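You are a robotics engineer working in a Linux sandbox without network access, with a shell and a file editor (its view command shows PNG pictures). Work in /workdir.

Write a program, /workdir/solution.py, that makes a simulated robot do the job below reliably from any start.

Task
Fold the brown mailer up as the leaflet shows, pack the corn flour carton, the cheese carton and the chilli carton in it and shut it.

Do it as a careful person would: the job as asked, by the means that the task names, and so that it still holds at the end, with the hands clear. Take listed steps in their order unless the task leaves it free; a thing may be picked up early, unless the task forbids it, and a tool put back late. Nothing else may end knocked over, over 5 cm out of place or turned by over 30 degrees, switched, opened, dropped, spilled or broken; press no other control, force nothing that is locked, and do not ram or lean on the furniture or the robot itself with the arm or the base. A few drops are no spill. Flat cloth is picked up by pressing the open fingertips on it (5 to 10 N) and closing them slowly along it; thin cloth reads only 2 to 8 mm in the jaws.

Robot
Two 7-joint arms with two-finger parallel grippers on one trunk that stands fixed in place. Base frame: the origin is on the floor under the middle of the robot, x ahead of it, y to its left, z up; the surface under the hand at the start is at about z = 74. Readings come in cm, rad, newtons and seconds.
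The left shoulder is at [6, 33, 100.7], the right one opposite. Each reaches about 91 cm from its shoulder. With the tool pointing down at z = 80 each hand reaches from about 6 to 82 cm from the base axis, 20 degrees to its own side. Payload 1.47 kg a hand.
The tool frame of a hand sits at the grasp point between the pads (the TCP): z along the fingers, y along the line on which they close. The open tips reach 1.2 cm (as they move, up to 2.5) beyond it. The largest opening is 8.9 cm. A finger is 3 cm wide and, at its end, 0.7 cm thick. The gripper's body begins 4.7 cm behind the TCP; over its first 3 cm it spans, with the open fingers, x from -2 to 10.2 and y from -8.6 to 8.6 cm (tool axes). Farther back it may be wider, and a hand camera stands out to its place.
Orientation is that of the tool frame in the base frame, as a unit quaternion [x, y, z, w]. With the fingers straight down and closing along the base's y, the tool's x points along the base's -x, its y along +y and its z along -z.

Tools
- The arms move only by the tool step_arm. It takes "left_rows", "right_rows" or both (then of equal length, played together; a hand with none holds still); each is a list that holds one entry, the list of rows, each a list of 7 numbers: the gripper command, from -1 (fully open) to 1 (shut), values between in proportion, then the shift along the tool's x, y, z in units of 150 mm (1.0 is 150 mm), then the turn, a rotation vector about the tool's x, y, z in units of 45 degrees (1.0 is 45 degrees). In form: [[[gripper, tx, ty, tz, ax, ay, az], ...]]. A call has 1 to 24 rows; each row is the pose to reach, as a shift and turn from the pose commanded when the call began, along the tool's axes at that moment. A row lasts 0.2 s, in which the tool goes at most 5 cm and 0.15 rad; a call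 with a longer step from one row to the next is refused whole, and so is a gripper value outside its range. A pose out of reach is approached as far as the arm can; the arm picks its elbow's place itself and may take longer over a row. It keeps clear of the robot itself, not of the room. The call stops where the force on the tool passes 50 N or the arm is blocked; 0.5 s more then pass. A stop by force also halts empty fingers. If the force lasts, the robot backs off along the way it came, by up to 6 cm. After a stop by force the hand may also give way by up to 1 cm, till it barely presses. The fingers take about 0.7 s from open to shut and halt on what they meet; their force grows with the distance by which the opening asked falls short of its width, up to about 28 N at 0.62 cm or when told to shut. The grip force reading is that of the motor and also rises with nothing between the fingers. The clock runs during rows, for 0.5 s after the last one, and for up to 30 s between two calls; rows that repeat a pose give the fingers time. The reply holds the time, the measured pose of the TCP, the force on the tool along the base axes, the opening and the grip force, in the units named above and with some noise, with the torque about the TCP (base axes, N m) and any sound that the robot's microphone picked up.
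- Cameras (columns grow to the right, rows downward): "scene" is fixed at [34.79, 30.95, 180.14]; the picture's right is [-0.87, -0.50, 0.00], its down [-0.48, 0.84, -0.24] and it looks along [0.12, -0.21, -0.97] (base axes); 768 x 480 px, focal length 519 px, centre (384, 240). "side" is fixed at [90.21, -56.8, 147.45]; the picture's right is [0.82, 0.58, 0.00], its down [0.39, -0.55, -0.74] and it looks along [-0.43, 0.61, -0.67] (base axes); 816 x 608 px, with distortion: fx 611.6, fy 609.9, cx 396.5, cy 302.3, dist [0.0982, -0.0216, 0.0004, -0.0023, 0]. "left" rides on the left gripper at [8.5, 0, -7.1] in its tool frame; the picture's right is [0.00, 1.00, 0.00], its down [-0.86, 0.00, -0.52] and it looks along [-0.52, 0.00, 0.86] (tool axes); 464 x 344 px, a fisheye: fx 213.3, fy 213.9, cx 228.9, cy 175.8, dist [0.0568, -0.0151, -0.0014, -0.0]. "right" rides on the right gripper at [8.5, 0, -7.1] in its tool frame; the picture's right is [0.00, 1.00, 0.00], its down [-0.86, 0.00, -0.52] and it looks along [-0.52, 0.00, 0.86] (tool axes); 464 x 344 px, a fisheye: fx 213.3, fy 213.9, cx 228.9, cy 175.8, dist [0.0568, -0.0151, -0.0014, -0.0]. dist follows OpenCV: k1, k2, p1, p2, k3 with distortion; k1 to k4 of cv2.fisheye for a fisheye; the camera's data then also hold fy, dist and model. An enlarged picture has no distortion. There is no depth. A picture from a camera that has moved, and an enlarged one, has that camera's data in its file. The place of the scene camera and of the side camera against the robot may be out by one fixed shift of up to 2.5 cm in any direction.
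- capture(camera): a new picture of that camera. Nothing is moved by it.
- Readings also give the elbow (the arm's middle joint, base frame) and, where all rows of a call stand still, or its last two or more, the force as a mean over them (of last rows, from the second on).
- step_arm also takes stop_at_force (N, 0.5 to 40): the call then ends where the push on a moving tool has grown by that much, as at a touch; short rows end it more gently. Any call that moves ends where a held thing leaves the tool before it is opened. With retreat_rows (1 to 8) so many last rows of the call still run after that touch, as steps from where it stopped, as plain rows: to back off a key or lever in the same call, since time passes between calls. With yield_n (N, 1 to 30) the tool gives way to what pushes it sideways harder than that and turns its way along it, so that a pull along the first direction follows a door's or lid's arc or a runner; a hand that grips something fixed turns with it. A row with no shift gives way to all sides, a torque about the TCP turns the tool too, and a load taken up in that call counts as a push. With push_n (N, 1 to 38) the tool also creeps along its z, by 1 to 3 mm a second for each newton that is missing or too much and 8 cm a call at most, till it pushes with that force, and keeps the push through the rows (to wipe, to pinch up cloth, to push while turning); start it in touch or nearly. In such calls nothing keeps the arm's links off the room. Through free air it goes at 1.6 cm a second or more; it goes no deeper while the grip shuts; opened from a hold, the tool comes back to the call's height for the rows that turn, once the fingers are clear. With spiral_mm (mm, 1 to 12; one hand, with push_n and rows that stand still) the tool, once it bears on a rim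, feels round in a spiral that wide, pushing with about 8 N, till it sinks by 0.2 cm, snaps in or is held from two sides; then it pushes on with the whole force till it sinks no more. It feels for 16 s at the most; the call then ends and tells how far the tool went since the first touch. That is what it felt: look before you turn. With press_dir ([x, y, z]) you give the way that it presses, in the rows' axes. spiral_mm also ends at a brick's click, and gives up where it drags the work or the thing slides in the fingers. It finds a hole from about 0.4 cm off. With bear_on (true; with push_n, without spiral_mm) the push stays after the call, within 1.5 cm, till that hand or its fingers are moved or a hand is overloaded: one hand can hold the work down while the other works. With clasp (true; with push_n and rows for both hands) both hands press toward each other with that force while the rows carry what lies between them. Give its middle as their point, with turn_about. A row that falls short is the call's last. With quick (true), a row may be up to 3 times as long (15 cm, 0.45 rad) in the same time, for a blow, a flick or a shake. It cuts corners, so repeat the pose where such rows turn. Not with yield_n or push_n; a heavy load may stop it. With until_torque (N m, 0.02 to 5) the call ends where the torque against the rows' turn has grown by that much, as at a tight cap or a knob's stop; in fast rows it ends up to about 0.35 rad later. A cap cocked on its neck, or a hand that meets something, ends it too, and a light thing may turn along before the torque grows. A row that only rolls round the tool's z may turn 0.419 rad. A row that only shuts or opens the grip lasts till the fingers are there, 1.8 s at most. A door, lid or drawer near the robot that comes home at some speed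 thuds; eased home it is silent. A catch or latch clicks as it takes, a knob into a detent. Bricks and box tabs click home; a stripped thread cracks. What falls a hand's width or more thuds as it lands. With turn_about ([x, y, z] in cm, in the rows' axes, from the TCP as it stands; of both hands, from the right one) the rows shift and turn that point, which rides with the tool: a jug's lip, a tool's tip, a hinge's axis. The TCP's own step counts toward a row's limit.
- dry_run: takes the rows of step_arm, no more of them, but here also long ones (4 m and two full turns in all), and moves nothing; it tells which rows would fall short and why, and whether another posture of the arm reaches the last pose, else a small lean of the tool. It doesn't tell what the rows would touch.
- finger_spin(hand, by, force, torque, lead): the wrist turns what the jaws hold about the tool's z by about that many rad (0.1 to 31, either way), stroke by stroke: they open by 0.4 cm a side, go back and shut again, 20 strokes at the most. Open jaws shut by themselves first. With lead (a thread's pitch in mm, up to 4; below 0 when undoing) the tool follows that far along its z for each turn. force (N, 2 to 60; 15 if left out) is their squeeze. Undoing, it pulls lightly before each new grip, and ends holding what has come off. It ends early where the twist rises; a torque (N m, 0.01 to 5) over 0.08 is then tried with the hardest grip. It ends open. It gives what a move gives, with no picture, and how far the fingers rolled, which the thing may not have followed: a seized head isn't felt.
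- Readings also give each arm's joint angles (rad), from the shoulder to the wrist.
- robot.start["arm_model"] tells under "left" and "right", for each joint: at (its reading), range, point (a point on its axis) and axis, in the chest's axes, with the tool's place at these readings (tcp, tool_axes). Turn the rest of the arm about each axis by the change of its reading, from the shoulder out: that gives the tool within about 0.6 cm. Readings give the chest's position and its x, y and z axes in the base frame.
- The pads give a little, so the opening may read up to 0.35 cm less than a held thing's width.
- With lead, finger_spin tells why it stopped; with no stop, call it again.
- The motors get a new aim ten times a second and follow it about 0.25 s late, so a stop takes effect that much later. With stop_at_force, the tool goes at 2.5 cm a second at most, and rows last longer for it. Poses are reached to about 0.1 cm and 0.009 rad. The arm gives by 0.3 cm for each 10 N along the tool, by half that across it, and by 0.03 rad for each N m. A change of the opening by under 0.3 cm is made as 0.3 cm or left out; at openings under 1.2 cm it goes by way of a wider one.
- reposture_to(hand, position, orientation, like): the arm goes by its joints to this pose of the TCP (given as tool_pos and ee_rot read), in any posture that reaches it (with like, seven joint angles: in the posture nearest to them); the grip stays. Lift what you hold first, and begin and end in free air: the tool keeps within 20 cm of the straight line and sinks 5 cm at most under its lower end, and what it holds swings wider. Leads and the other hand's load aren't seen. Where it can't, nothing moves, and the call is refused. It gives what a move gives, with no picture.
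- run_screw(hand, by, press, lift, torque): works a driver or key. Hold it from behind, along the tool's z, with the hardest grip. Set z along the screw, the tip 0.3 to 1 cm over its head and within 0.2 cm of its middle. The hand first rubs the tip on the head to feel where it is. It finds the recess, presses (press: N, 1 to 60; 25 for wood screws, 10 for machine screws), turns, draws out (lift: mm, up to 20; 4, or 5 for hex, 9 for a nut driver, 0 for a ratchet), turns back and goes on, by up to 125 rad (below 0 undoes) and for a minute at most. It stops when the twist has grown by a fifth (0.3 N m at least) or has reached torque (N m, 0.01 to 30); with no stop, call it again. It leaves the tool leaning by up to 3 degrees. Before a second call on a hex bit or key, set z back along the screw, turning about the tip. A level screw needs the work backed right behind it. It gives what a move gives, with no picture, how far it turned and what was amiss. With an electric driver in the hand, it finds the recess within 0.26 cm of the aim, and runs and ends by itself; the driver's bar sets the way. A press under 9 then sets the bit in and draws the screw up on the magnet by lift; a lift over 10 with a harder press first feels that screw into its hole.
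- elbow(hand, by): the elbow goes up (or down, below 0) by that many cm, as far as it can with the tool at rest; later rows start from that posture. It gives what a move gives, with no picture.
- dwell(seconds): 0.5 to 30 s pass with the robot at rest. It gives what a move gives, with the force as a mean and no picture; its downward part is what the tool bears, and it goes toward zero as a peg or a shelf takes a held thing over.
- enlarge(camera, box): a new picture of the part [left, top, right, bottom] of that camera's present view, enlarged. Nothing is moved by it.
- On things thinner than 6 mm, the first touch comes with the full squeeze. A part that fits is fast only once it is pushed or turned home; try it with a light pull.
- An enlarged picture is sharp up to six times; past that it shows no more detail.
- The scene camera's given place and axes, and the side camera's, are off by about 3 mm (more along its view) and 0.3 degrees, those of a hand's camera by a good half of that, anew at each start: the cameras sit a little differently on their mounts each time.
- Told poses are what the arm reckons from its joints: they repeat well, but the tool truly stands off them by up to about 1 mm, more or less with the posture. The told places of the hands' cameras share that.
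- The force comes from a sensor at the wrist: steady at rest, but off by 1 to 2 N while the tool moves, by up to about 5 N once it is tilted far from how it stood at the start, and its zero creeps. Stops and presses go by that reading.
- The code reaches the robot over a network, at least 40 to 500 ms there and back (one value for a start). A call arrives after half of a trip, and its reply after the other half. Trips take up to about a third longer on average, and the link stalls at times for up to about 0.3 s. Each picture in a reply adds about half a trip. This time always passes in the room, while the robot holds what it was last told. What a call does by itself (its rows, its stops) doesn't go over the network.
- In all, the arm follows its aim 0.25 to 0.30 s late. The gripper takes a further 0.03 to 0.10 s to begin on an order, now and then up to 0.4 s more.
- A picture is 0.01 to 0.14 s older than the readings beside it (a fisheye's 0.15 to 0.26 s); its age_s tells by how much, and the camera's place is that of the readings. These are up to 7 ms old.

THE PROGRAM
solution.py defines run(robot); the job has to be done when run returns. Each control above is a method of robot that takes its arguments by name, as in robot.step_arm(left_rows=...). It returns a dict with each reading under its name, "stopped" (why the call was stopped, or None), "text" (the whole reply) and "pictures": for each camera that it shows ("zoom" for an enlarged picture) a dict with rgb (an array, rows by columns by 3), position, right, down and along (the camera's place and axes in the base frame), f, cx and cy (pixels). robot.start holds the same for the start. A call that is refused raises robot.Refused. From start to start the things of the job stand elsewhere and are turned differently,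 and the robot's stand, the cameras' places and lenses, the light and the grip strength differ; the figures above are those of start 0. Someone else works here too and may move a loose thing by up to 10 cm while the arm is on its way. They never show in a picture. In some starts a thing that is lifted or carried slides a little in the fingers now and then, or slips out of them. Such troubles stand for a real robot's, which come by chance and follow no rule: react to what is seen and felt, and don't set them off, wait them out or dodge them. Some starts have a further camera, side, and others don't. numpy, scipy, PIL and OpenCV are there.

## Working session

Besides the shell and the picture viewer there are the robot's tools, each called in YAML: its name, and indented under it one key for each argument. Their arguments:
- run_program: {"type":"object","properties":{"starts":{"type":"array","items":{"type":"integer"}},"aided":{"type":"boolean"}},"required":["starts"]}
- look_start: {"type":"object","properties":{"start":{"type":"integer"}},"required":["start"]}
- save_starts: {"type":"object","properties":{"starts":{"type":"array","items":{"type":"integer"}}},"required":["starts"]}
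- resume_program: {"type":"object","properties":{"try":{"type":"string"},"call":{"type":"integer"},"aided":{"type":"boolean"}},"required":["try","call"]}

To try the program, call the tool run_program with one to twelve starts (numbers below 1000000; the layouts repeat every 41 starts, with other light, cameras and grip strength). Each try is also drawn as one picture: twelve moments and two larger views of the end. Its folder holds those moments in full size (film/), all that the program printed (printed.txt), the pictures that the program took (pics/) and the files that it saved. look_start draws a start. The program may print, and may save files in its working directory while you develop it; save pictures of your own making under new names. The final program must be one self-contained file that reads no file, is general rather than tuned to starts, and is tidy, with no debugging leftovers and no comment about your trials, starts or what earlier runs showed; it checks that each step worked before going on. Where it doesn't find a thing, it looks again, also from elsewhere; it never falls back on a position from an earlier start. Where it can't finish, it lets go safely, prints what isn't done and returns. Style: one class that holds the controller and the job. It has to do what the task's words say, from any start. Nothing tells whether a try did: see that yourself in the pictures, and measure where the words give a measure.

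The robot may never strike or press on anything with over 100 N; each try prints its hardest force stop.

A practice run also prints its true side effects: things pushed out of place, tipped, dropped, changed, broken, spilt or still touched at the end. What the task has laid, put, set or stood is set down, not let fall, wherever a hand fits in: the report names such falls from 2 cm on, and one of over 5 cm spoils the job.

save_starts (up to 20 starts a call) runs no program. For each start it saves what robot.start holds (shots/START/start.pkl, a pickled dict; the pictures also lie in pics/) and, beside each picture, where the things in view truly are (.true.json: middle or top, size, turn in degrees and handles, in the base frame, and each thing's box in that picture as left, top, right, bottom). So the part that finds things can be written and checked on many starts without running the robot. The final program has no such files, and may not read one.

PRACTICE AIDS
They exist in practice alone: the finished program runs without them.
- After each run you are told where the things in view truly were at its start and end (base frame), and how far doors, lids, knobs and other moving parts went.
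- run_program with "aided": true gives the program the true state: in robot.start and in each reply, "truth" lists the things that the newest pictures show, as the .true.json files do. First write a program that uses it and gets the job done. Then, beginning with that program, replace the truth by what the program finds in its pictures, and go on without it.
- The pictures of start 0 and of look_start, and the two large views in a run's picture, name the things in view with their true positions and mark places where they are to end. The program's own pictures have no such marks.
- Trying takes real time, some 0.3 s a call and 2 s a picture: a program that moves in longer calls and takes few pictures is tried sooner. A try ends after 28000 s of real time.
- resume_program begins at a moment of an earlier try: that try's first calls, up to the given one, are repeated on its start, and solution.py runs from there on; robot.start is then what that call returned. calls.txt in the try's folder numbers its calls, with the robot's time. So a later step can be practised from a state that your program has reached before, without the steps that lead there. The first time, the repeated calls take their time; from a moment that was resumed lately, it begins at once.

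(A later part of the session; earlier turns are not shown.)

run_program:
  starts: [32,33,34]

```text
start 32: the program ran to its end; ended at 739 s after 368 calls; force stops 0; side effects: none; picture: runs/098_start32/film.png
truly, at the start (base frame, cm): brown mailer middle [37.3, -1.7, 74.1], turned -71.0 degrees; corn flour carton middle [35.2, 36.3, 75.0], turned 161.0 degrees; brown mailer inside top [37.7, -1.6, 74.3], turned -71.0 degrees; cheese carton middle [27.8, -40.3, 74.9], turned -41.0 degrees; chilli carton middle [54.3, -34.4, 74.9], turned 105.0 degrees; brown mailer right inner wall middle [44.1, -21.8, 74.1], turned to 0.0 degrees (shut 90.0, open 0.0); brown mailer left back ear middle [42.0, 14.0, 74.1], turned to 0.0 degrees (shut 90.0, open 0.0); brown mailer right wall top middle [43.0, -18.5, 74.1], turned to 0.0 degrees (shut 90.0, open 0.0); brown mailer left lid wing middle [51.6, 15.9, 74.1], turned to 0.0 degrees (shut 90.0, open 0.0); brown mailer right front ear middle [32.6, -17.4, 74.1], turned to -0.0 degrees (shut 90.0, open 0.0); brown mailer back wall middle [46.5, 1.4, 74.1], turned to -0.0 degrees (shut 90.0, open 0.0); brown mailer right outer wall middle [41.8, -15.1, 74.1], turned to 0.0 degrees (shut 90.0, open 0.0); brown mailer left outer wall middle [32.8, 11.6, 74.1], turned to 0.0 degrees (shut 90.0, open 0.0); brown mailer left wall top middle [31.6, 15.0, 74.1], turned to 0.0 degrees (shut 90.0, open 0.0); brown mailer lid middle [55.4, 4.4, 74.1], turned to -0.0 degrees (shut 90.0, open 0.0); brown mailer left inner wall middle [30.5, 18.4, 74.1], turned to 0.0 degrees (shut 90.0, open 0.0)
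truly, at the end (base frame, cm): brown mailer middle [43.4, -4.4, 74.1], turned -89.0 degrees; corn flour carton middle [43.5, 2.0, 75.3], turned -2.0 degrees; brown mailer inside top [43.8, -4.3, 74.3], turned -89.0 degrees; cheese carton middle [43.2, -10.8, 75.2], turned 1.0 degrees; chilli carton middle [43.6, -5.3, 75.2], turned -180.0 degrees; brown mailer left wall top middle [43.2, 6.2, 80.6], turned to 91.7 degrees (shut 90.0, open 0.0); brown mailer right wall top middle [43.6, -14.9, 80.7], turned to 89.5 degrees (shut 90.0, open 0.0); brown mailer left outer wall middle [43.2, 6.5, 77.4], turned to 89.6 degrees (shut 90.0, open 0.0); brown mailer right outer wall middle [43.6, -15.2, 77.4], turned to 89.6 degrees (shut 90.0, open 0.0); brown mailer left front ear middle [39.6, 6.1, 77.3], turned to 89.6 degrees (shut 90.0, open 0.0); brown mailer left lid wing middle [43.2, 5.4, 78.0], turned to 89.1 degrees (shut 90.0, open 0.0); brown mailer right lid wing middle [43.6, -14.1, 78.0], turned to 89.1 degrees (shut 90.0, open 0.0); brown mailer right front ear middle [40.1, -14.9, 77.3], turned to 89.6 degrees (shut 90.0, open 0.0); brown mailer left inner wall middle [43.2, 5.8, 77.4], turned to 87.7 degrees (shut 90.0, open 0.0); brown mailer right inner wall middle [43.6, -14.5, 77.5], turned to 89.9 degrees (shut 90.0, open 0.0); brown mailer right back ear middle [47.1, -14.8, 77.2], turned to 89.6 degrees (shut 90.0, open 0.0)
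truly, parts that move: brown mailer right inner wall turns from 90 (shut) to 0 (open) degrees: 0 at the start, -0.1 to 108 on the way, 89.9 at the end; brown mailer left back ear turns from 90 (shut) to 0 (open) degrees: 0 at the start, -4.4 to 162 on the way, 89.6 at the end; brown mailer right wall top turns from 90 (shut) to 0 (open) degrees: 0 at the start, 0 to 98.2 on the way, 89.5 at the end; brown mailer left lid wing turns from 90 (shut) to 0 (open) degrees: 0 at the start, -0.9 to 166.8 on the way, 89.1 at the end; brown mailer right front ear turns from 90 (shut) to 0 (open) degrees: -0 at the start, -4.7 to 165.2 on the way, 89.6 at the end; brown mailer back wall turns from 90 (shut) to 0 (open) degrees: -0 at the start, -0 to 137.4 on the way, 91.2 at the end; brown mailer right outer wall turns from 90 (shut) to 0 (open) degrees: 0 at the start, 0 to 96 on the way, 89.6 at the end; brown mailer left outer wall turns from 90 (shut) to 0 (open) degrees: 0 at the start, 0 to 91.5 on the way, 89.6 at the end
The mailer is folded, packed and shut.

start 33: the program ran to its end; ended at 789 s after 364 calls; force stops 0; side effects: none; picture: runs/098_start33/film.png
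truly, at the start (base frame, cm): brown mailer middle [43.4, 8.8, 74.1], turned -86.0 degrees; corn flour carton middle [36.7, 51.5, 75.0], turned 163.0 degrees; brown mailer inside top [43.8, 8.8, 74.3], turned -86.0 degrees; cheese carton middle [40.3, -31.9, 74.9], turned 154.0 degrees; chilli carton middle [53.0, -22.2, 74.9], turned 44.0 degrees; brown mailer right inner wall middle [45.0, -12.4, 74.1], turned to 0.0 degrees (shut 90.0, open 0.0); brown mailer right wall top middle [44.7, -8.8, 74.1], turned to 0.0 degrees (shut 90.0, open 0.0); brown mailer right outer wall middle [44.4, -5.3, 74.1], turned to 0.0 degrees (shut 90.0, open 0.0); brown mailer left outer wall middle [42.3, 22.9, 74.1], turned to 0.0 degrees (shut 90.0, open 0.0); brown mailer left wall top middle [42.0, 26.4, 74.1], turned to 0.0 degrees (shut 90.0, open 0.0); brown mailer right front ear middle [34.9, -5.2, 74.1], turned to -0.0 degrees (shut 90.0, open 0.0); brown mailer left front ear middle [32.9, 21.4, 74.1], turned to -0.0 degrees (shut 90.0, open 0.0); brown mailer left inner wall middle [41.8, 30.0, 74.1], turned to 0.0 degrees (shut 90.0, open 0.0); brown mailer left back ear middle [51.9, 22.8, 74.1], turned to 0.0 degrees (shut 90.0, open 0.0); brown mailer right back ear middle [53.9, -3.8, 74.1], turned to 0.0 degrees (shut 90.0, open 0.0); brown mailer front wall middle [33.8, 8.1, 74.1], turned to 0.0 degrees (shut 90.0, open 0.0)
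truly, at the end (base frame, cm): brown mailer middle [45.9, -3.7, 74.1], turned -87.0 degrees; corn flour carton middle [45.2, 2.7, 75.3], turned 3.0 degrees; brown mailer inside top [46.3, -3.7, 74.3], turned -87.0 degrees; cheese carton middle [46.8, -10.3, 75.2], turned -175.0 degrees; chilli carton middle [46.5, -4.3, 75.2], turned -177.0 degrees; brown mailer left wall top middle [45.3, 6.8, 80.6], turned to 92.5 degrees (shut 90.0, open 0.0); brown mailer right wall top middle [46.5, -14.2, 80.7], turned to 88.2 degrees (shut 90.0, open 0.0); brown mailer left outer wall middle [45.3, 7.1, 77.4], turned to 89.6 degrees (shut 90.0, open 0.0); brown mailer left front ear middle [41.8, 6.6, 77.3], turned to 89.6 degrees (shut 90.0, open 0.0); brown mailer left lid wing middle [45.4, 6.0, 78.0], turned to 89.1 degrees (shut 90.0, open 0.0); brown mailer right outer wall middle [46.5, -14.6, 77.4], turned to 89.6 degrees (shut 90.0, open 0.0); brown mailer left inner wall middle [45.3, 6.4, 77.4], turned to 86.9 degrees (shut 90.0, open 0.0); brown mailer right front ear middle [43.0, -14.4, 77.3], turned to 89.6 degrees (shut 90.0, open 0.0); brown mailer right lid wing middle [46.5, -13.4, 78.0], turned to 89.1 degrees (shut 90.0, open 0.0); brown mailer right inner wall middle [46.5, -13.8, 77.5], turned to 91.1 degrees (shut 90.0, open 0.0); brown mailer left back ear middle [48.8, 7.0, 77.2], turned to 89.6 degrees (shut 90.0, open 0.0)
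truly, parts that move: brown mailer right inner wall turns from 90 (shut) to 0 (open) degrees: 0 at the start, -0.1 to 108.9 on the way, 91.1 at the end; brown mailer right wall top turns from 90 (shut) to 0 (open) degrees: 0 at the start, 0 to 94.7 on the way, 88.2 at the end; brown mailer right outer wall turns from 90 (shut) to 0 (open) degrees: 0 at the start, 0 to 95.9 on the way, 89.6 at the end; brown mailer left outer wall turns from 90 (shut) to 0 (open) degrees: 0 at the start, 0 to 91.7 on the way, 89.6 at the end; brown mailer left wall top turns from 90 (shut) to 0 (open) degrees: 0 at the start, -0.1 to 99.1 on the way, 92.5 at the end; brown mailer right front ear turns from 90 (shut) to 0 (open) degrees: -0 at the start, -3.9 to 160.8 on the way, 89.6 at the end; brown mailer left front ear turns from 90 (shut) to 0 (open) degrees: -0 at the start, -3.9 to 168.9 on the way, 89.6 at the end; brown mailer left inner wall turns from 90 (shut) to 0 (open) degrees: 0 at the start, 0 to 108.6 on the way, 86.9 at the end
The mailer is folded, packed and shut.

start 34: the program ran to its end; ended at 977 s after 423 calls; force stops 0; side effects: none; picture: runs/098_start34/film.png
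truly, at the start (base frame, cm): brown mailer middle [53.8, -2.8, 74.1], turned 60.0 degrees; corn flour carton middle [53.3, 35.4, 75.0], turned 7.0 degrees; brown mailer inside top [53.5, -2.6, 74.3], turned 60.0 degrees; cheese carton middle [49.5, -39.1, 74.9], turned -158.0 degrees; chilli carton middle [69.8, -26.7, 74.9], turned -64.0 degrees; brown mailer left inner wall middle [43.2, -21.2, 74.1], turned to 0.0 degrees (shut 90.0, open 0.0); brown mailer left wall top middle [44.9, -18.1, 74.1], turned to 0.0 degrees (shut 90.0, open 0.0); brown mailer left outer wall middle [46.7, -15.0, 74.1], turned to 0.0 degrees (shut 90.0, open 0.0); brown mailer left back ear middle [38.9, -9.6, 74.1], turned to 0.0 degrees (shut 90.0, open 0.0); brown mailer left front ear middle [55.3, -19.1, 74.1], turned to -0.0 degrees (shut 90.0, open 0.0); brown mailer lid middle [37.3, 6.8, 74.1], turned to -0.0 degrees (shut 90.0, open 0.0); brown mailer left lid wing middle [31.1, -3.6, 74.1], turned to 0.0 degrees (shut 90.0, open 0.0); brown mailer tuck flap middle [29.4, 11.4, 74.1], turned to -0.0 degrees (shut 90.0, open 0.0); brown mailer right lid wing middle [43.3, 17.4, 74.1], turned to 0.0 degrees (shut 90.0, open 0.0); brown mailer back wall middle [45.5, 2.0, 74.1], turned to -0.0 degrees (shut 90.0, open 0.0); brown mailer front wall middle [62.1, -7.6, 74.1], turned to 0.0 degrees (shut 90.0, open 0.0)
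truly, at the end (base frame, cm): brown mailer middle [45.0, -3.3, 74.1], turned -86.0 degrees; corn flour carton middle [44.8, 3.0, 75.3], turned 3.0 degrees; brown mailer inside top [45.4, -3.2, 74.3], turned -86.0 degrees; cheese carton middle [45.9, -9.9, 75.2], turned 5.0 degrees; chilli carton middle [45.3, -3.4, 75.2], turned 3.0 degrees; brown mailer right wall top middle [45.6, -13.8, 80.6], turned to 92.8 degrees (shut 90.0, open 0.0); brown mailer left wall top middle [44.3, 7.2, 80.6], turned to 91.5 degrees (shut 90.0, open 0.0); brown mailer right outer wall middle [45.6, -14.1, 77.4], turned to 89.6 degrees (shut 90.0, open 0.0); brown mailer right lid wing middle [45.6, -13.0, 78.0], turned to 89.1 degrees (shut 90.0, open 0.0); brown mailer right front ear middle [42.1, -14.0, 77.3], turned to 89.6 degrees (shut 90.0, open 0.0); brown mailer left outer wall middle [44.3, 7.6, 77.4], turned to 89.6 degrees (shut 90.0, open 0.0); brown mailer right inner wall middle [45.6, -13.4, 77.4], turned to 86.6 degrees (shut 90.0, open 0.0); brown mailer left front ear middle [40.8, 7.0, 77.3], turned to 89.6 degrees (shut 90.0, open 0.0); brown mailer left lid wing middle [44.4, 6.5, 78.0], turned to 89.1 degrees (shut 90.0, open 0.0); brown mailer left inner wall middle [44.3, 6.9, 77.4], turned to 87.8 degrees (shut 90.0, open 0.0); brown mailer right back ear middle [49.1, -13.5, 77.2], turned to 89.6 degrees (shut 90.0, open 0.0)
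truly, parts that move: brown mailer left inner wall turns from 90 (shut) to 0 (open) degrees: 0 at the start, 0 to 109.5 on the way, 87.8 at the end; brown mailer left wall top turns from 90 (shut) to 0 (open) degrees: 0 at the start, -0.1 to 99.5 on the way, 91.5 at the end; brown mailer left outer wall turns from 90 (shut) to 0 (open) degrees: 0 at the start, 0 to 90.4 on the way, 89.6 at the end; brown mailer left back ear turns from 90 (shut) to 0 (open) degrees: 0 at the start, -4.7 to 164.6 on the way, 89.6 at the end; brown mailer left front ear turns from 90 (shut) to 0 (open) degrees: -0 at the start, -4.9 to 171.7 on the way, 89.6 at the end; brown mailer lid turns from 90 (shut) to 0 (open) degrees: -0 at the start, -19.8 to 91 on the way, 91 at the end; brown mailer left lid wing turns from 90 (shut) to 0 (open) degrees: 0 at the start, -0.9 to 164.8 on the way, 89.1 at the end; brown mailer tuck flap turns from 90 (shut) to 0 (open) degrees: -0 at the start, -0.5 to 123.7 on the way, 88.7 at the end
The mailer is folded, packed and shut.
```

View /workdir/runs/098_start34/film.png

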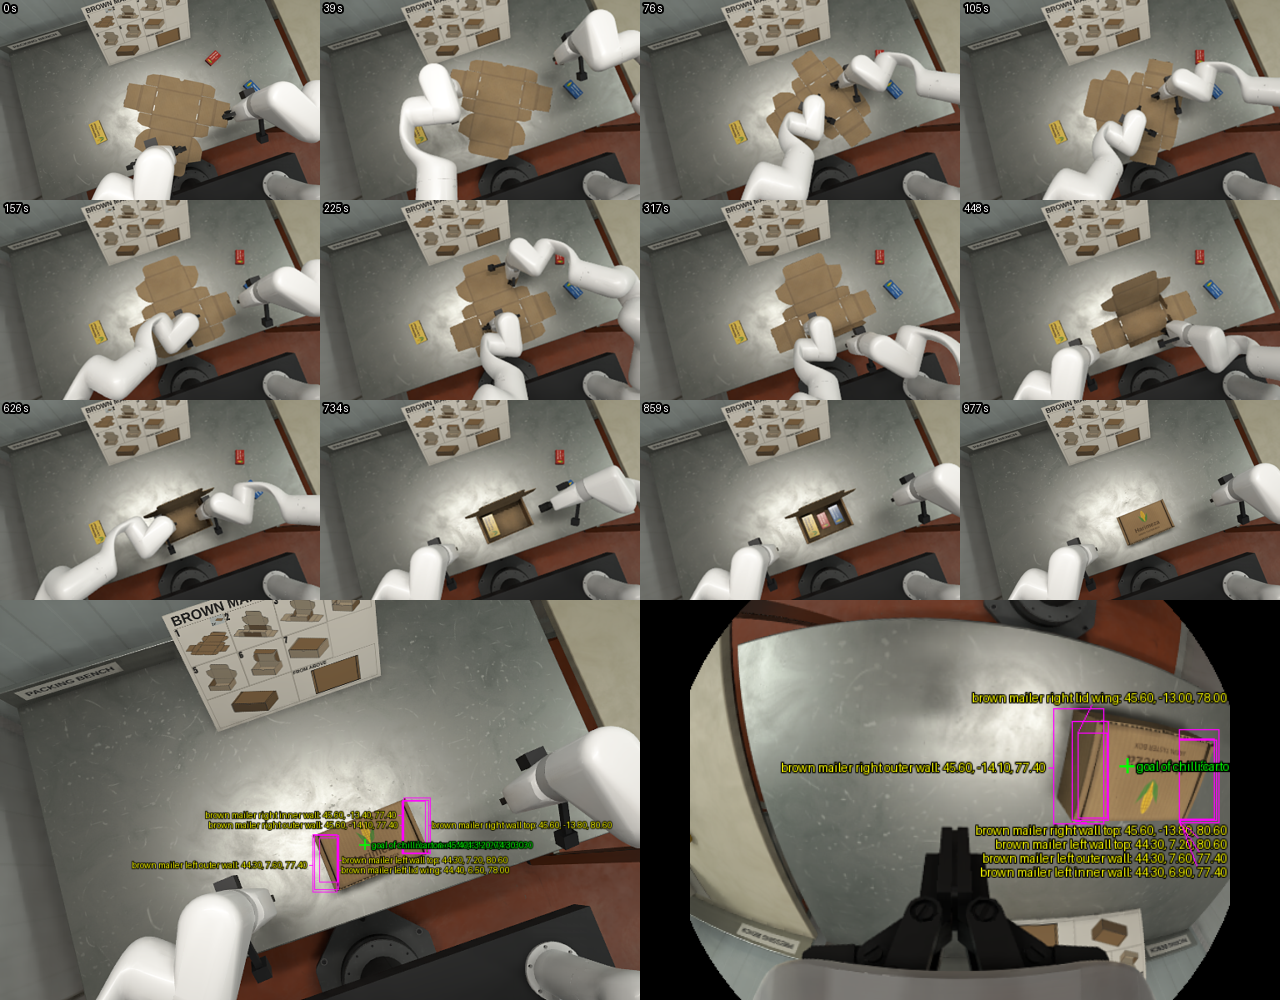

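```bash
cd /workdir; for d in runs/097_* runs/098_*; do echo $d; ls $d; ls $d/film 2>/dev/null | tail -3; cat $d/printed.txt; done
```

```text
runs/097_start28
calls.txt
film.png
printed.txt
solution.py
The mailer is folded, packed and shut.
runs/097_start29
calls.txt
film.png
printed.txt
solution.py
The mailer is folded, packed and shut.
runs/097_start30
calls.txt
film.png
printed.txt
solution.py
The mailer is folded, packed and shut.
runs/097_start31
calls.txt
film.png
printed.txt
solution.py
The mailer is folded, packed and shut.
runs/098_start32
calls.txt
film
film.png
pics
printed.txt
solution.py
09_568s.png
10_666s.png
11_739s.png
The mailer is folded, packed and shut.
runs/098_start33
calls.txt
film
film.png
pics
printed.txt
solution.py
09_584s.png
10_687s.png
11_789s.png
The mailer is folded, packed and shut.
runs/098_start34
calls.txt
film
film.png
pics
printed.txt
solution.py
09_734s.png
10_859s.png
11_977s.png
The mailer is folded, packed and shut.
```

```bash
cd /workdir; python3 -c "
from PIL import Image, ImageDraw
import glob
ds=['097_start28','097_start29','097_start30','097_start31','098_start32','098_start33']
W=Image.new('RGB',(1280*1,200*3*1),'white')
W=Image.new('RGB',(1600,750),'white')
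for i,d in enumerate(ds):
    im=Image.open(f'runs/{d}/film.png').convert('RGB').crop((640,400,1280,600)).resize((800,250),Image.LANCZOS)
    ImageDraw.Draw(im).text((5,235),d,fill='yellow')
    W.paste(im,((i%2)*800,(i//2)*250))
W.save('v/ends_28_33.png')
"
```

```text
(no output)
```

View /workdir/v/ends_28_33.png

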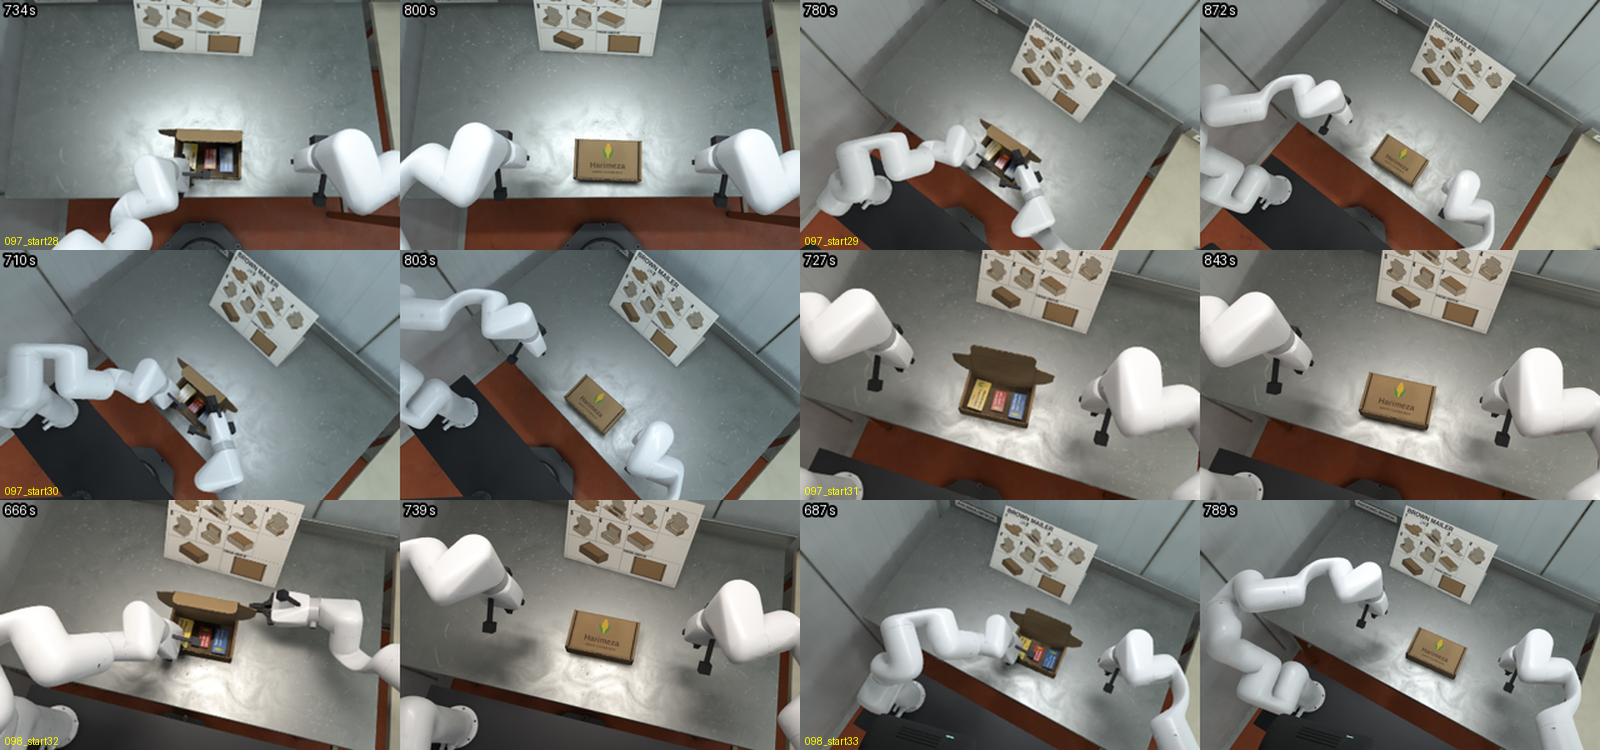

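run_program:
  starts: [35,36,37]

```text
start 35: the program ran to its end; ended at 1028 s after 416 calls; force stops 0; side effects: none; picture: runs/099_start35/film.png
truly, at the start (base frame, cm): brown mailer middle [55.6, -7.0, 74.1], turned 94.0 degrees; corn flour carton middle [72.1, 29.2, 75.0], turned 144.0 degrees; brown mailer inside top [55.2, -7.0, 74.3], turned 94.0 degrees; cheese carton middle [43.4, -36.6, 74.9], turned -25.0 degrees; chilli carton middle [54.4, -42.4, 74.9], turned -56.0 degrees; brown mailer right back ear middle [45.1, 5.7, 74.1], turned to 0.0 degrees (shut 90.0, open 0.0); brown mailer right wall top middle [54.2, 10.7, 74.1], turned to 0.0 degrees (shut 90.0, open 0.0); brown mailer right inner wall middle [54.0, 14.2, 74.1], turned to 0.0 degrees (shut 90.0, open 0.0); brown mailer right outer wall middle [54.5, 7.1, 74.1], turned to 0.0 degrees (shut 90.0, open 0.0); brown mailer right lid wing middle [35.4, 3.7, 74.1], turned to 0.0 degrees (shut 90.0, open 0.0); brown mailer back wall middle [45.9, -7.7, 74.1], turned to -0.0 degrees (shut 90.0, open 0.0); brown mailer right front ear middle [64.0, 7.1, 74.1], turned to -0.0 degrees (shut 90.0, open 0.0); brown mailer lid middle [36.5, -8.4, 74.1], turned to -0.0 degrees (shut 90.0, open 0.0); brown mailer left lid wing middle [37.3, -20.5, 74.1], turned to 0.0 degrees (shut 90.0, open 0.0); brown mailer left back ear middle [47.1, -21.0, 74.1], turned to 0.0 degrees (shut 90.0, open 0.0); brown mailer front wall middle [65.2, -6.2, 74.1], turned to 0.0 degrees (shut 90.0, open 0.0)
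truly, at the end (base frame, cm): brown mailer middle [47.8, -3.1, 74.1], turned -91.0 degrees; corn flour carton middle [47.8, 3.2, 75.3], turned -2.0 degrees; cheese carton middle [48.0, -9.7, 75.2], turned 0.0 degrees; chilli carton middle [48.4, -3.3, 75.2], turned 0.0 degrees; brown mailer left wall top middle [47.9, 7.4, 80.7], turned to 90.3 degrees (shut 90.0, open 0.0); brown mailer right wall top middle [47.7, -13.6, 80.7], turned to 89.8 degrees (shut 90.0, open 0.0); brown mailer left outer wall middle [48.0, 7.8, 77.4], turned to 89.6 degrees (shut 90.0, open 0.0); brown mailer right outer wall middle [47.7, -13.9, 77.4], turned to 89.6 degrees (shut 90.0, open 0.0); brown mailer right front ear middle [44.2, -13.5, 77.3], turned to 89.6 degrees (shut 90.0, open 0.0); brown mailer left front ear middle [44.4, 7.5, 77.3], turned to 89.6 degrees (shut 90.0, open 0.0); brown mailer left lid wing middle [48.0, 6.7, 78.0], turned to 89.1 degrees (shut 90.0, open 0.0); brown mailer right lid wing middle [47.7, -12.8, 78.0], turned to 89.1 degrees (shut 90.0, open 0.0); brown mailer left inner wall middle [47.9, 7.1, 77.4], turned to 89.1 degrees (shut 90.0, open 0.0); brown mailer right inner wall middle [47.7, -13.2, 77.5], turned to 89.6 degrees (shut 90.0, open 0.0); brown mailer left back ear middle [51.4, 7.4, 77.2], turned to 89.6 degrees (shut 90.0, open 0.0); brown mailer lid middle [47.9, -3.1, 80.4], turned to 91.0 degrees (shut 90.0, open 0.0)
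truly, parts that move: brown mailer right back ear turns from 90 (shut) to 0 (open) degrees: 0 at the start, -4.3 to 156.1 on the way, 89.6 at the end; brown mailer right wall top turns from 90 (shut) to 0 (open) degrees: 0 at the start, 0 to 93.7 on the way, 89.8 at the end; brown mailer right inner wall turns from 90 (shut) to 0 (open) degrees: 0 at the start, -0.1 to 109.3 on the way, 89.6 at the end; brown mailer right outer wall turns from 90 (shut) to 0 (open) degrees: 0 at the start, 0 to 96.6 on the way, 89.6 at the end; brown mailer right lid wing turns from 90 (shut) to 0 (open) degrees: 0 at the start, -2 to 164.5 on the way, 89.1 at the end; brown mailer back wall turns from 90 (shut) to 0 (open) degrees: -0 at the start, -0 to 137.4 on the way, 91.2 at the end; brown mailer right front ear turns from 90 (shut) to 0 (open) degrees: -0 at the start, -4.4 to 164.6 on the way, 89.6 at the end; brown mailer lid turns from 90 (shut) to 0 (open) degrees: -0 at the start, -18.9 to 91 on the way, 91 at the end
The mailer is folded, packed and shut.

start 36: the program ran to its end; ended at 764 s after 359 calls; force stops 0; side effects: none; picture: runs/099_start36/film.png
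truly, at the start (base frame, cm): brown mailer middle [35.9, -7.6, 74.1], turned -114.0 degrees; corn flour carton middle [30.2, 30.1, 75.0], turned 98.0 degrees; brown mailer inside top [36.3, -7.8, 74.3], turned -114.0 degrees; cheese carton middle [34.2, -49.7, 74.9], turned 87.0 degrees; chilli carton middle [40.9, -39.8, 74.9], turned -158.0 degrees; brown mailer left back ear middle [50.0, 0.8, 74.1], turned to 0.0 degrees (shut 90.0, open 0.0); brown mailer left outer wall middle [41.6, 5.3, 74.1], turned to 0.0 degrees (shut 90.0, open 0.0); brown mailer left wall top middle [43.0, 8.6, 74.1], turned to 0.0 degrees (shut 90.0, open 0.0); brown mailer left lid wing middle [58.4, -4.3, 74.1], turned to 0.0 degrees (shut 90.0, open 0.0); brown mailer left inner wall middle [44.5, 11.8, 74.1], turned to 0.0 degrees (shut 90.0, open 0.0); brown mailer back wall middle [44.7, -11.5, 74.1], turned to -0.0 degrees (shut 90.0, open 0.0); brown mailer lid middle [53.4, -15.3, 74.1], turned to -0.0 degrees (shut 90.0, open 0.0); brown mailer right back ear middle [39.2, -23.7, 74.1], turned to 0.0 degrees (shut 90.0, open 0.0); brown mailer left front ear middle [32.6, 8.5, 74.1], turned to -0.0 degrees (shut 90.0, open 0.0); brown mailer right inner wall middle [27.3, -27.0, 74.1], turned to 0.0 degrees (shut 90.0, open 0.0); brown mailer right lid wing middle [48.6, -26.5, 74.1], turned to 0.0 degrees (shut 90.0, open 0.0)
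truly, at the end (base frame, cm): brown mailer middle [44.1, -3.6, 74.1], turned -88.0 degrees; corn flour carton middle [44.9, 2.6, 75.3], turned -2.0 degrees; brown mailer inside top [44.5, -3.5, 74.3], turned -88.0 degrees; cheese carton middle [44.7, -10.4, 75.2], turned -176.0 degrees; chilli carton middle [44.3, -4.3, 75.2], turned 2.0 degrees; brown mailer left wall top middle [43.7, 6.9, 80.6], turned to 91.6 degrees (shut 90.0, open 0.0); brown mailer right wall top middle [44.6, -14.1, 80.7], turned to 87.5 degrees (shut 90.0, open 0.0); brown mailer left outer wall middle [43.6, 7.3, 77.4], turned to 89.6 degrees (shut 90.0, open 0.0); brown mailer right outer wall middle [44.6, -14.4, 77.4], turned to 89.6 degrees (shut 90.0, open 0.0); brown mailer left front ear middle [40.1, 6.8, 77.3], turned to 89.6 degrees (shut 90.0, open 0.0); brown mailer left lid wing middle [43.7, 6.2, 78.0], turned to 89.1 degrees (shut 90.0, open 0.0); brown mailer right lid wing middle [44.5, -13.3, 78.0], turned to 89.1 degrees (shut 90.0, open 0.0); brown mailer right front ear middle [41.0, -14.2, 77.3], turned to 89.6 degrees (shut 90.0, open 0.0); brown mailer left inner wall middle [43.7, 6.6, 77.4], turned to 87.8 degrees (shut 90.0, open 0.0); brown mailer right inner wall middle [44.6, -13.7, 77.5], turned to 91.9 degrees (shut 90.0, open 0.0); brown mailer right back ear middle [48.0, -13.9, 77.2], turned to 89.6 degrees (shut 90.0, open 0.0)
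truly, parts that move: brown mailer left back ear turns from 90 (shut) to 0 (open) degrees: 0 at the start, -4.4 to 164.4 on the way, 89.6 at the end; brown mailer left outer wall turns from 90 (shut) to 0 (open) degrees: 0 at the start, 0 to 91.2 on the way, 89.6 at the end; brown mailer left wall top turns from 90 (shut) to 0 (open) degrees: 0 at the start, -0.1 to 99.3 on the way, 91.6 at the end; brown mailer left lid wing turns from 90 (shut) to 0 (open) degrees: 0 at the start, -0.8 to 166.6 on the way, 89.1 at the end; brown mailer left inner wall turns from 90 (shut) to 0 (open) degrees: 0 at the start, 0 to 109.5 on the way, 87.8 at the end; brown mailer back wall turns from 90 (shut) to 0 (open) degrees: -0 at the start, -0 to 137.5 on the way, 91.2 at the end; brown mailer lid turns from 90 (shut) to 0 (open) degrees: -0 at the start, -19.4 to 91 on the way, 90.9 at the end; brown mailer right back ear turns from 90 (shut) to 0 (open) degrees: 0 at the start, -4.2 to 156.9 on the way, 89.6 at the end
The mailer is folded, packed and shut.

start 37: the program ran to its end; ended at 612 s after 316 calls; force stops 0; side effects: none; picture: runs/099_start37/film.png
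truly, at the start (base frame, cm): brown mailer middle [45.6, 1.9, 74.1], turned -93.0 degrees; corn flour carton middle [53.4, 30.9, 75.0], turned -159.0 degrees; brown mailer inside top [46.0, 1.9, 74.3], turned -93.0 degrees; cheese carton middle [39.7, -37.8, 74.9], turned -43.0 degrees; chilli carton middle [30.9, -22.0, 74.9], turned 14.0 degrees; brown mailer right inner wall middle [44.5, -19.3, 74.1], turned to 0.0 degrees (shut 90.0, open 0.0); brown mailer right wall top middle [44.7, -15.7, 74.1], turned to 0.0 degrees (shut 90.0, open 0.0); brown mailer right outer wall middle [44.9, -12.2, 74.1], turned to 0.0 degrees (shut 90.0, open 0.0); brown mailer right back ear middle [54.4, -11.9, 74.1], turned to 0.0 degrees (shut 90.0, open 0.0); brown mailer left outer wall middle [46.4, 16.0, 74.1], turned to 0.0 degrees (shut 90.0, open 0.0); brown mailer left wall top middle [46.6, 19.6, 74.1], turned to 0.0 degrees (shut 90.0, open 0.0); brown mailer left front ear middle [36.8, 15.8, 74.1], turned to -0.0 degrees (shut 90.0, open 0.0); brown mailer left inner wall middle [46.8, 23.1, 74.1], turned to 0.0 degrees (shut 90.0, open 0.0); brown mailer left back ear middle [55.9, 14.8, 74.1], turned to 0.0 degrees (shut 90.0, open 0.0); brown mailer right lid wing middle [64.2, -11.2, 74.1], turned to 0.0 degrees (shut 90.0, open 0.0); brown mailer right front ear middle [35.4, -10.9, 74.1], turned to -0.0 degrees (shut 90.0, open 0.0)
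truly, at the end (base frame, cm): brown mailer middle [46.5, -6.1, 74.1], turned -86.0 degrees; corn flour carton middle [46.2, 0.8, 75.3], turned -178.0 degrees; brown mailer inside top [46.9, -6.1, 74.3], turned -86.0 degrees; cheese carton middle [39.1, -39.1, 74.9], turned -20.0 degrees; chilli carton middle [51.3, -39.0, 74.9], turned -20.0 degrees; brown mailer right front ear middle [43.6, -16.9, 77.3], turned to 89.6 degrees (shut 90.0, open 0.0); brown mailer right wall top middle [47.2, -16.6, 80.7], turned to 89.3 degrees (shut 90.0, open 0.0); brown mailer right outer wall middle [47.2, -17.0, 77.4], turned to 89.6 degrees (shut 90.0, open 0.0); brown mailer right inner wall middle [47.1, -16.2, 77.5], turned to 90.1 degrees (shut 90.0, open 0.0); brown mailer left lid wing middle [52.3, 6.4, 87.0], turned to -0.5 degrees (shut 90.0, open 0.0); brown mailer right lid wing middle [53.8, -17.8, 87.0], turned to 1.2 degrees (shut 90.0, open 0.0); brown mailer right back ear middle [50.7, -16.4, 77.3], turned to 89.6 degrees (shut 90.0, open 0.0); brown mailer tuck flap middle [53.3, -5.7, 96.0], turned to -0.0 degrees (shut 90.0, open 0.0); brown mailer left wall top middle [45.8, 4.4, 80.6], turned to 91.2 degrees (shut 90.0, open 0.0); brown mailer front wall middle [40.1, -6.6, 77.4], turned to 89.4 degrees (shut 90.0, open 0.0); brown mailer left outer wall middle [45.8, 4.7, 77.4], turned to 89.6 degrees (shut 90.0, open 0.0)
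truly, parts that move: brown mailer right inner wall turns from 90 (shut) to 0 (open) degrees: 0 at the start, -0.1 to 108.8 on the way, 90.1 at the end; brown mailer right wall top turns from 90 (shut) to 0 (open) degrees: 0 at the start, 0 to 94.5 on the way, 89.3 at the end; brown mailer right outer wall turns from 90 (shut) to 0 (open) degrees: 0 at the start, 0 to 95.1 on the way, 89.6 at the end; brown mailer right back ear turns from 90 (shut) to 0 (open) degrees: 0 at the start, -4.8 to 153.7 on the way, 89.6 at the end; brown mailer left outer wall turns from 90 (shut) to 0 (open) degrees: 0 at the start, 0 to 90.4 on the way, 89.6 at the end; brown mailer left wall top turns from 90 (shut) to 0 (open) degrees: 0 at the start, -0.1 to 99.3 on the way, 91.2 at the end; brown mailer left front ear turns from 90 (shut) to 0 (open) degrees: -0 at the start, -6.1 to 167.5 on the way, 89.6 at the end; brown mailer left inner wall turns from 90 (shut) to 0 (open) degrees: 0 at the start, 0 to 109.1 on the way, 88.2 at the end
Gave up: the box could not be steadied. Not done: packing the cheese, packing the chilli, folding the tuck and the wings, shutting the lid.
```

View /workdir/runs/099_start37/film.png

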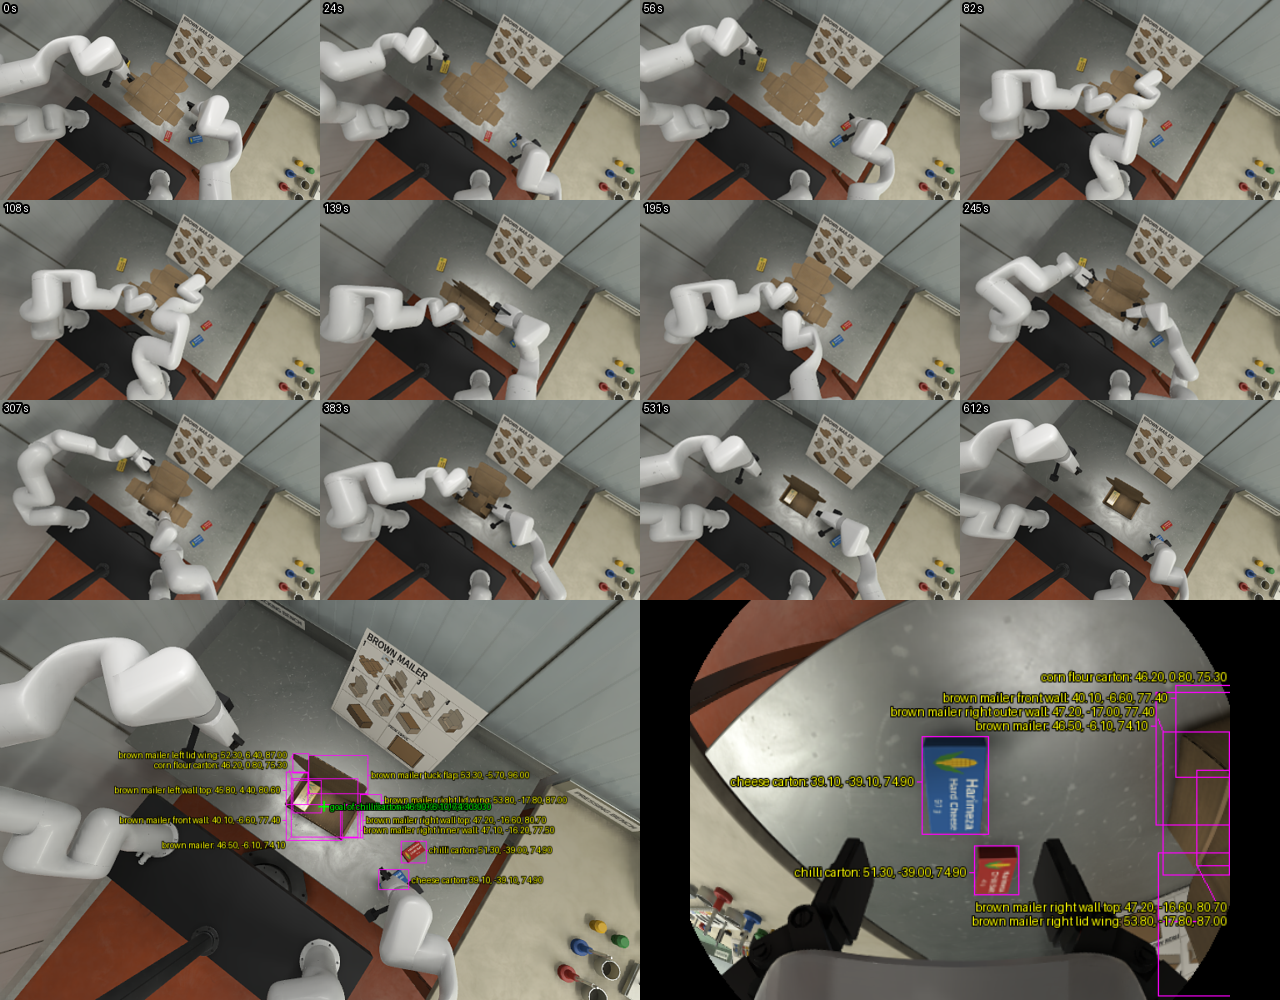

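```bash
cd /workdir; tail -45 runs/099_start37/calls.txt | cut -c1-260; ls runs/099_start37/pics | tail -20; grep -n "steadied" -B45 -A10 src/d_job.py
```

```text
272 535.9 s reposture_to
273 537.5 s step_arm
274 537.6 s capture
275 540.0 s step_arm
276 541.7 s step_arm
277 543.2 s step_arm
278 545.2 s step_arm
279 546.0 s step_arm
280 546.1 s capture
281 548.6 s step_arm
282 550.6 s step_arm
283 552.6 s step_arm
284 554.7 s step_arm
285 556.7 s step_arm
286 558.7 s step_arm
287 560.7 s step_arm
288 561.9 s step_arm
289 564.2 s step_arm
290 565.1 s reposture_to
291 565.2 s capture
292 567.8 s step_arm
293 569.8 s step_arm
294 571.8 s step_arm
295 573.8 s step_arm
296 575.9 s step_arm
297 577.9 s step_arm
298 579.1 s step_arm
299 581.3 s step_arm
300 582.2 s reposture_to
301 582.3 s capture
302 584.8 s step_arm
303 586.9 s step_arm
304 588.9 s step_arm
305 590.9 s step_arm
306 592.9 s step_arm
307 594.9 s step_arm
308 596.2 s step_arm
309 598.2 s step_arm
310 599.1 s reposture_to
311 601.0 s step_arm
312 602.6 s step_arm
313 604.2 s step_arm
314 608.4 s step_arm
315 610.2 s step_arm
316 611.8 s step_arm
282_left.json
282_left.png
283_right.json
283_right.png
285_left.json
285_left.png
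291_right.json
291_right.png
304_left.json
304_left.png
312_left.json
312_left.png
320_right.json
320_right.png
326_left.json
326_left.png
338_left.json
338_left.png
348_left.json
348_left.png
163-                self.park(name, places[(costs + 0.02 * np.linalg.norm(places - here, axis=1)).argmin()])
164-
165-    def park(self, name, where):
166-        hand = self.pick(name, stretch=True)
167-        place = vec(*where, self.table + 0.7) + self.OFF_MIDDLE * self.upright(hand, 20)[:, 0]
168-        axes = self.upright(hand, 20) @ rot(Y, math.copysign(self.LEAN, self.axes[hand][2, 0]))
169-        self.play({hand: [self.tip(hand) + 3.2 * Z, (place + 3.2 * Z, axes), place + 1.2 * Z]}, speed=14)
170-        if self.holds(hand, name):
171-            self.play({hand: [place - 0.1 * Z]}, stop_at_force=3)
172-            self.cartons[name] = vec(*where, -self.SIDE[hand] * 20)
173-        self.set_jaws(hand, self.CARTONS[name][1] + 3)
174-        self.play({hand: [place + 18 * Z]}, hold=1)
175-        view = self.view(hand)
176-        self.find_carton(name, [view], where) or self.find_carton(name, [view])
177-
178-    def pack(self, name, across):
179-        """Lays the carton in the box, this far to the right of its middle."""
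180-        for _ in range(4):
181-            hand = self.pick(name)
182-            holder, goal = self.OTHER[hand], self.SIDE[hand] * across
183-            self.shift(hand, 3.2 * Z)
184-            self.steady_box(holder)
185-            self.lay_in(hand, name, np.clip(goal, -2.7, 2.7))
186-            now = self.find_in_box(hand, name)
187-            for _ in range(3):
188-                if now is not None and abs(goal) > 2.7 and abs(goal) - now * np.sign(goal) > 0.45:
189-                    self.slide_aside(hand, now, goal, self.CARTONS[name][1])
190-                    now = self.find_in_box(hand, name)
191-            self.shift(holder, vec(4, 0, 8))
192-            for either in self.HANDS:
193-                self.stand_by(either)
194-            if now is not None:
195-                return
196-        raise RuntimeError(f'the {name} carton could not be laid in the box')
197-
198-    def steady_box(self, hand):
199-        """Rests the fingertips on this hand's side wall."""
200-        for _ in range(3):
201-            self.locate(hand)
202-            self.move(hand, (vec(15, -1.5, 13), rot(Y, 45) @ self.ACROSS, 0), vec(10.05, -1.5, 7.8))
203-            self.settle(hand, 10)
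204-            if abs(self.at(hand)[2] - 7.1) < 0.6:
205-                return
206-            self.shift(hand, vec(4, 0, 8))
207-            self.stand_by(hand)
208:        raise RuntimeError('the box could not be steadied')
209-
210-    def lay_in(self, hand, name, x):
211-        """Carries the carton low over the table, lifts it over the wall and lowers it until it bears."""
212-        before, over = vec(17, -0.6, 8.5), vec(x, -0.6, 8.5)
213-        self.move(hand, (vec(21, -0.6, 3.9), rot(X, self.LEAN) @ self.ACROSS), speed=14)
214-        if self.holds(hand, name):
215-            self.move(hand, before, over, speed=14)
216-        if self.holds(hand, name):
217-            self.move(hand, over - 5.2 * Z, stop_at_force=4)
218-            self.settle(hand, 5)
```

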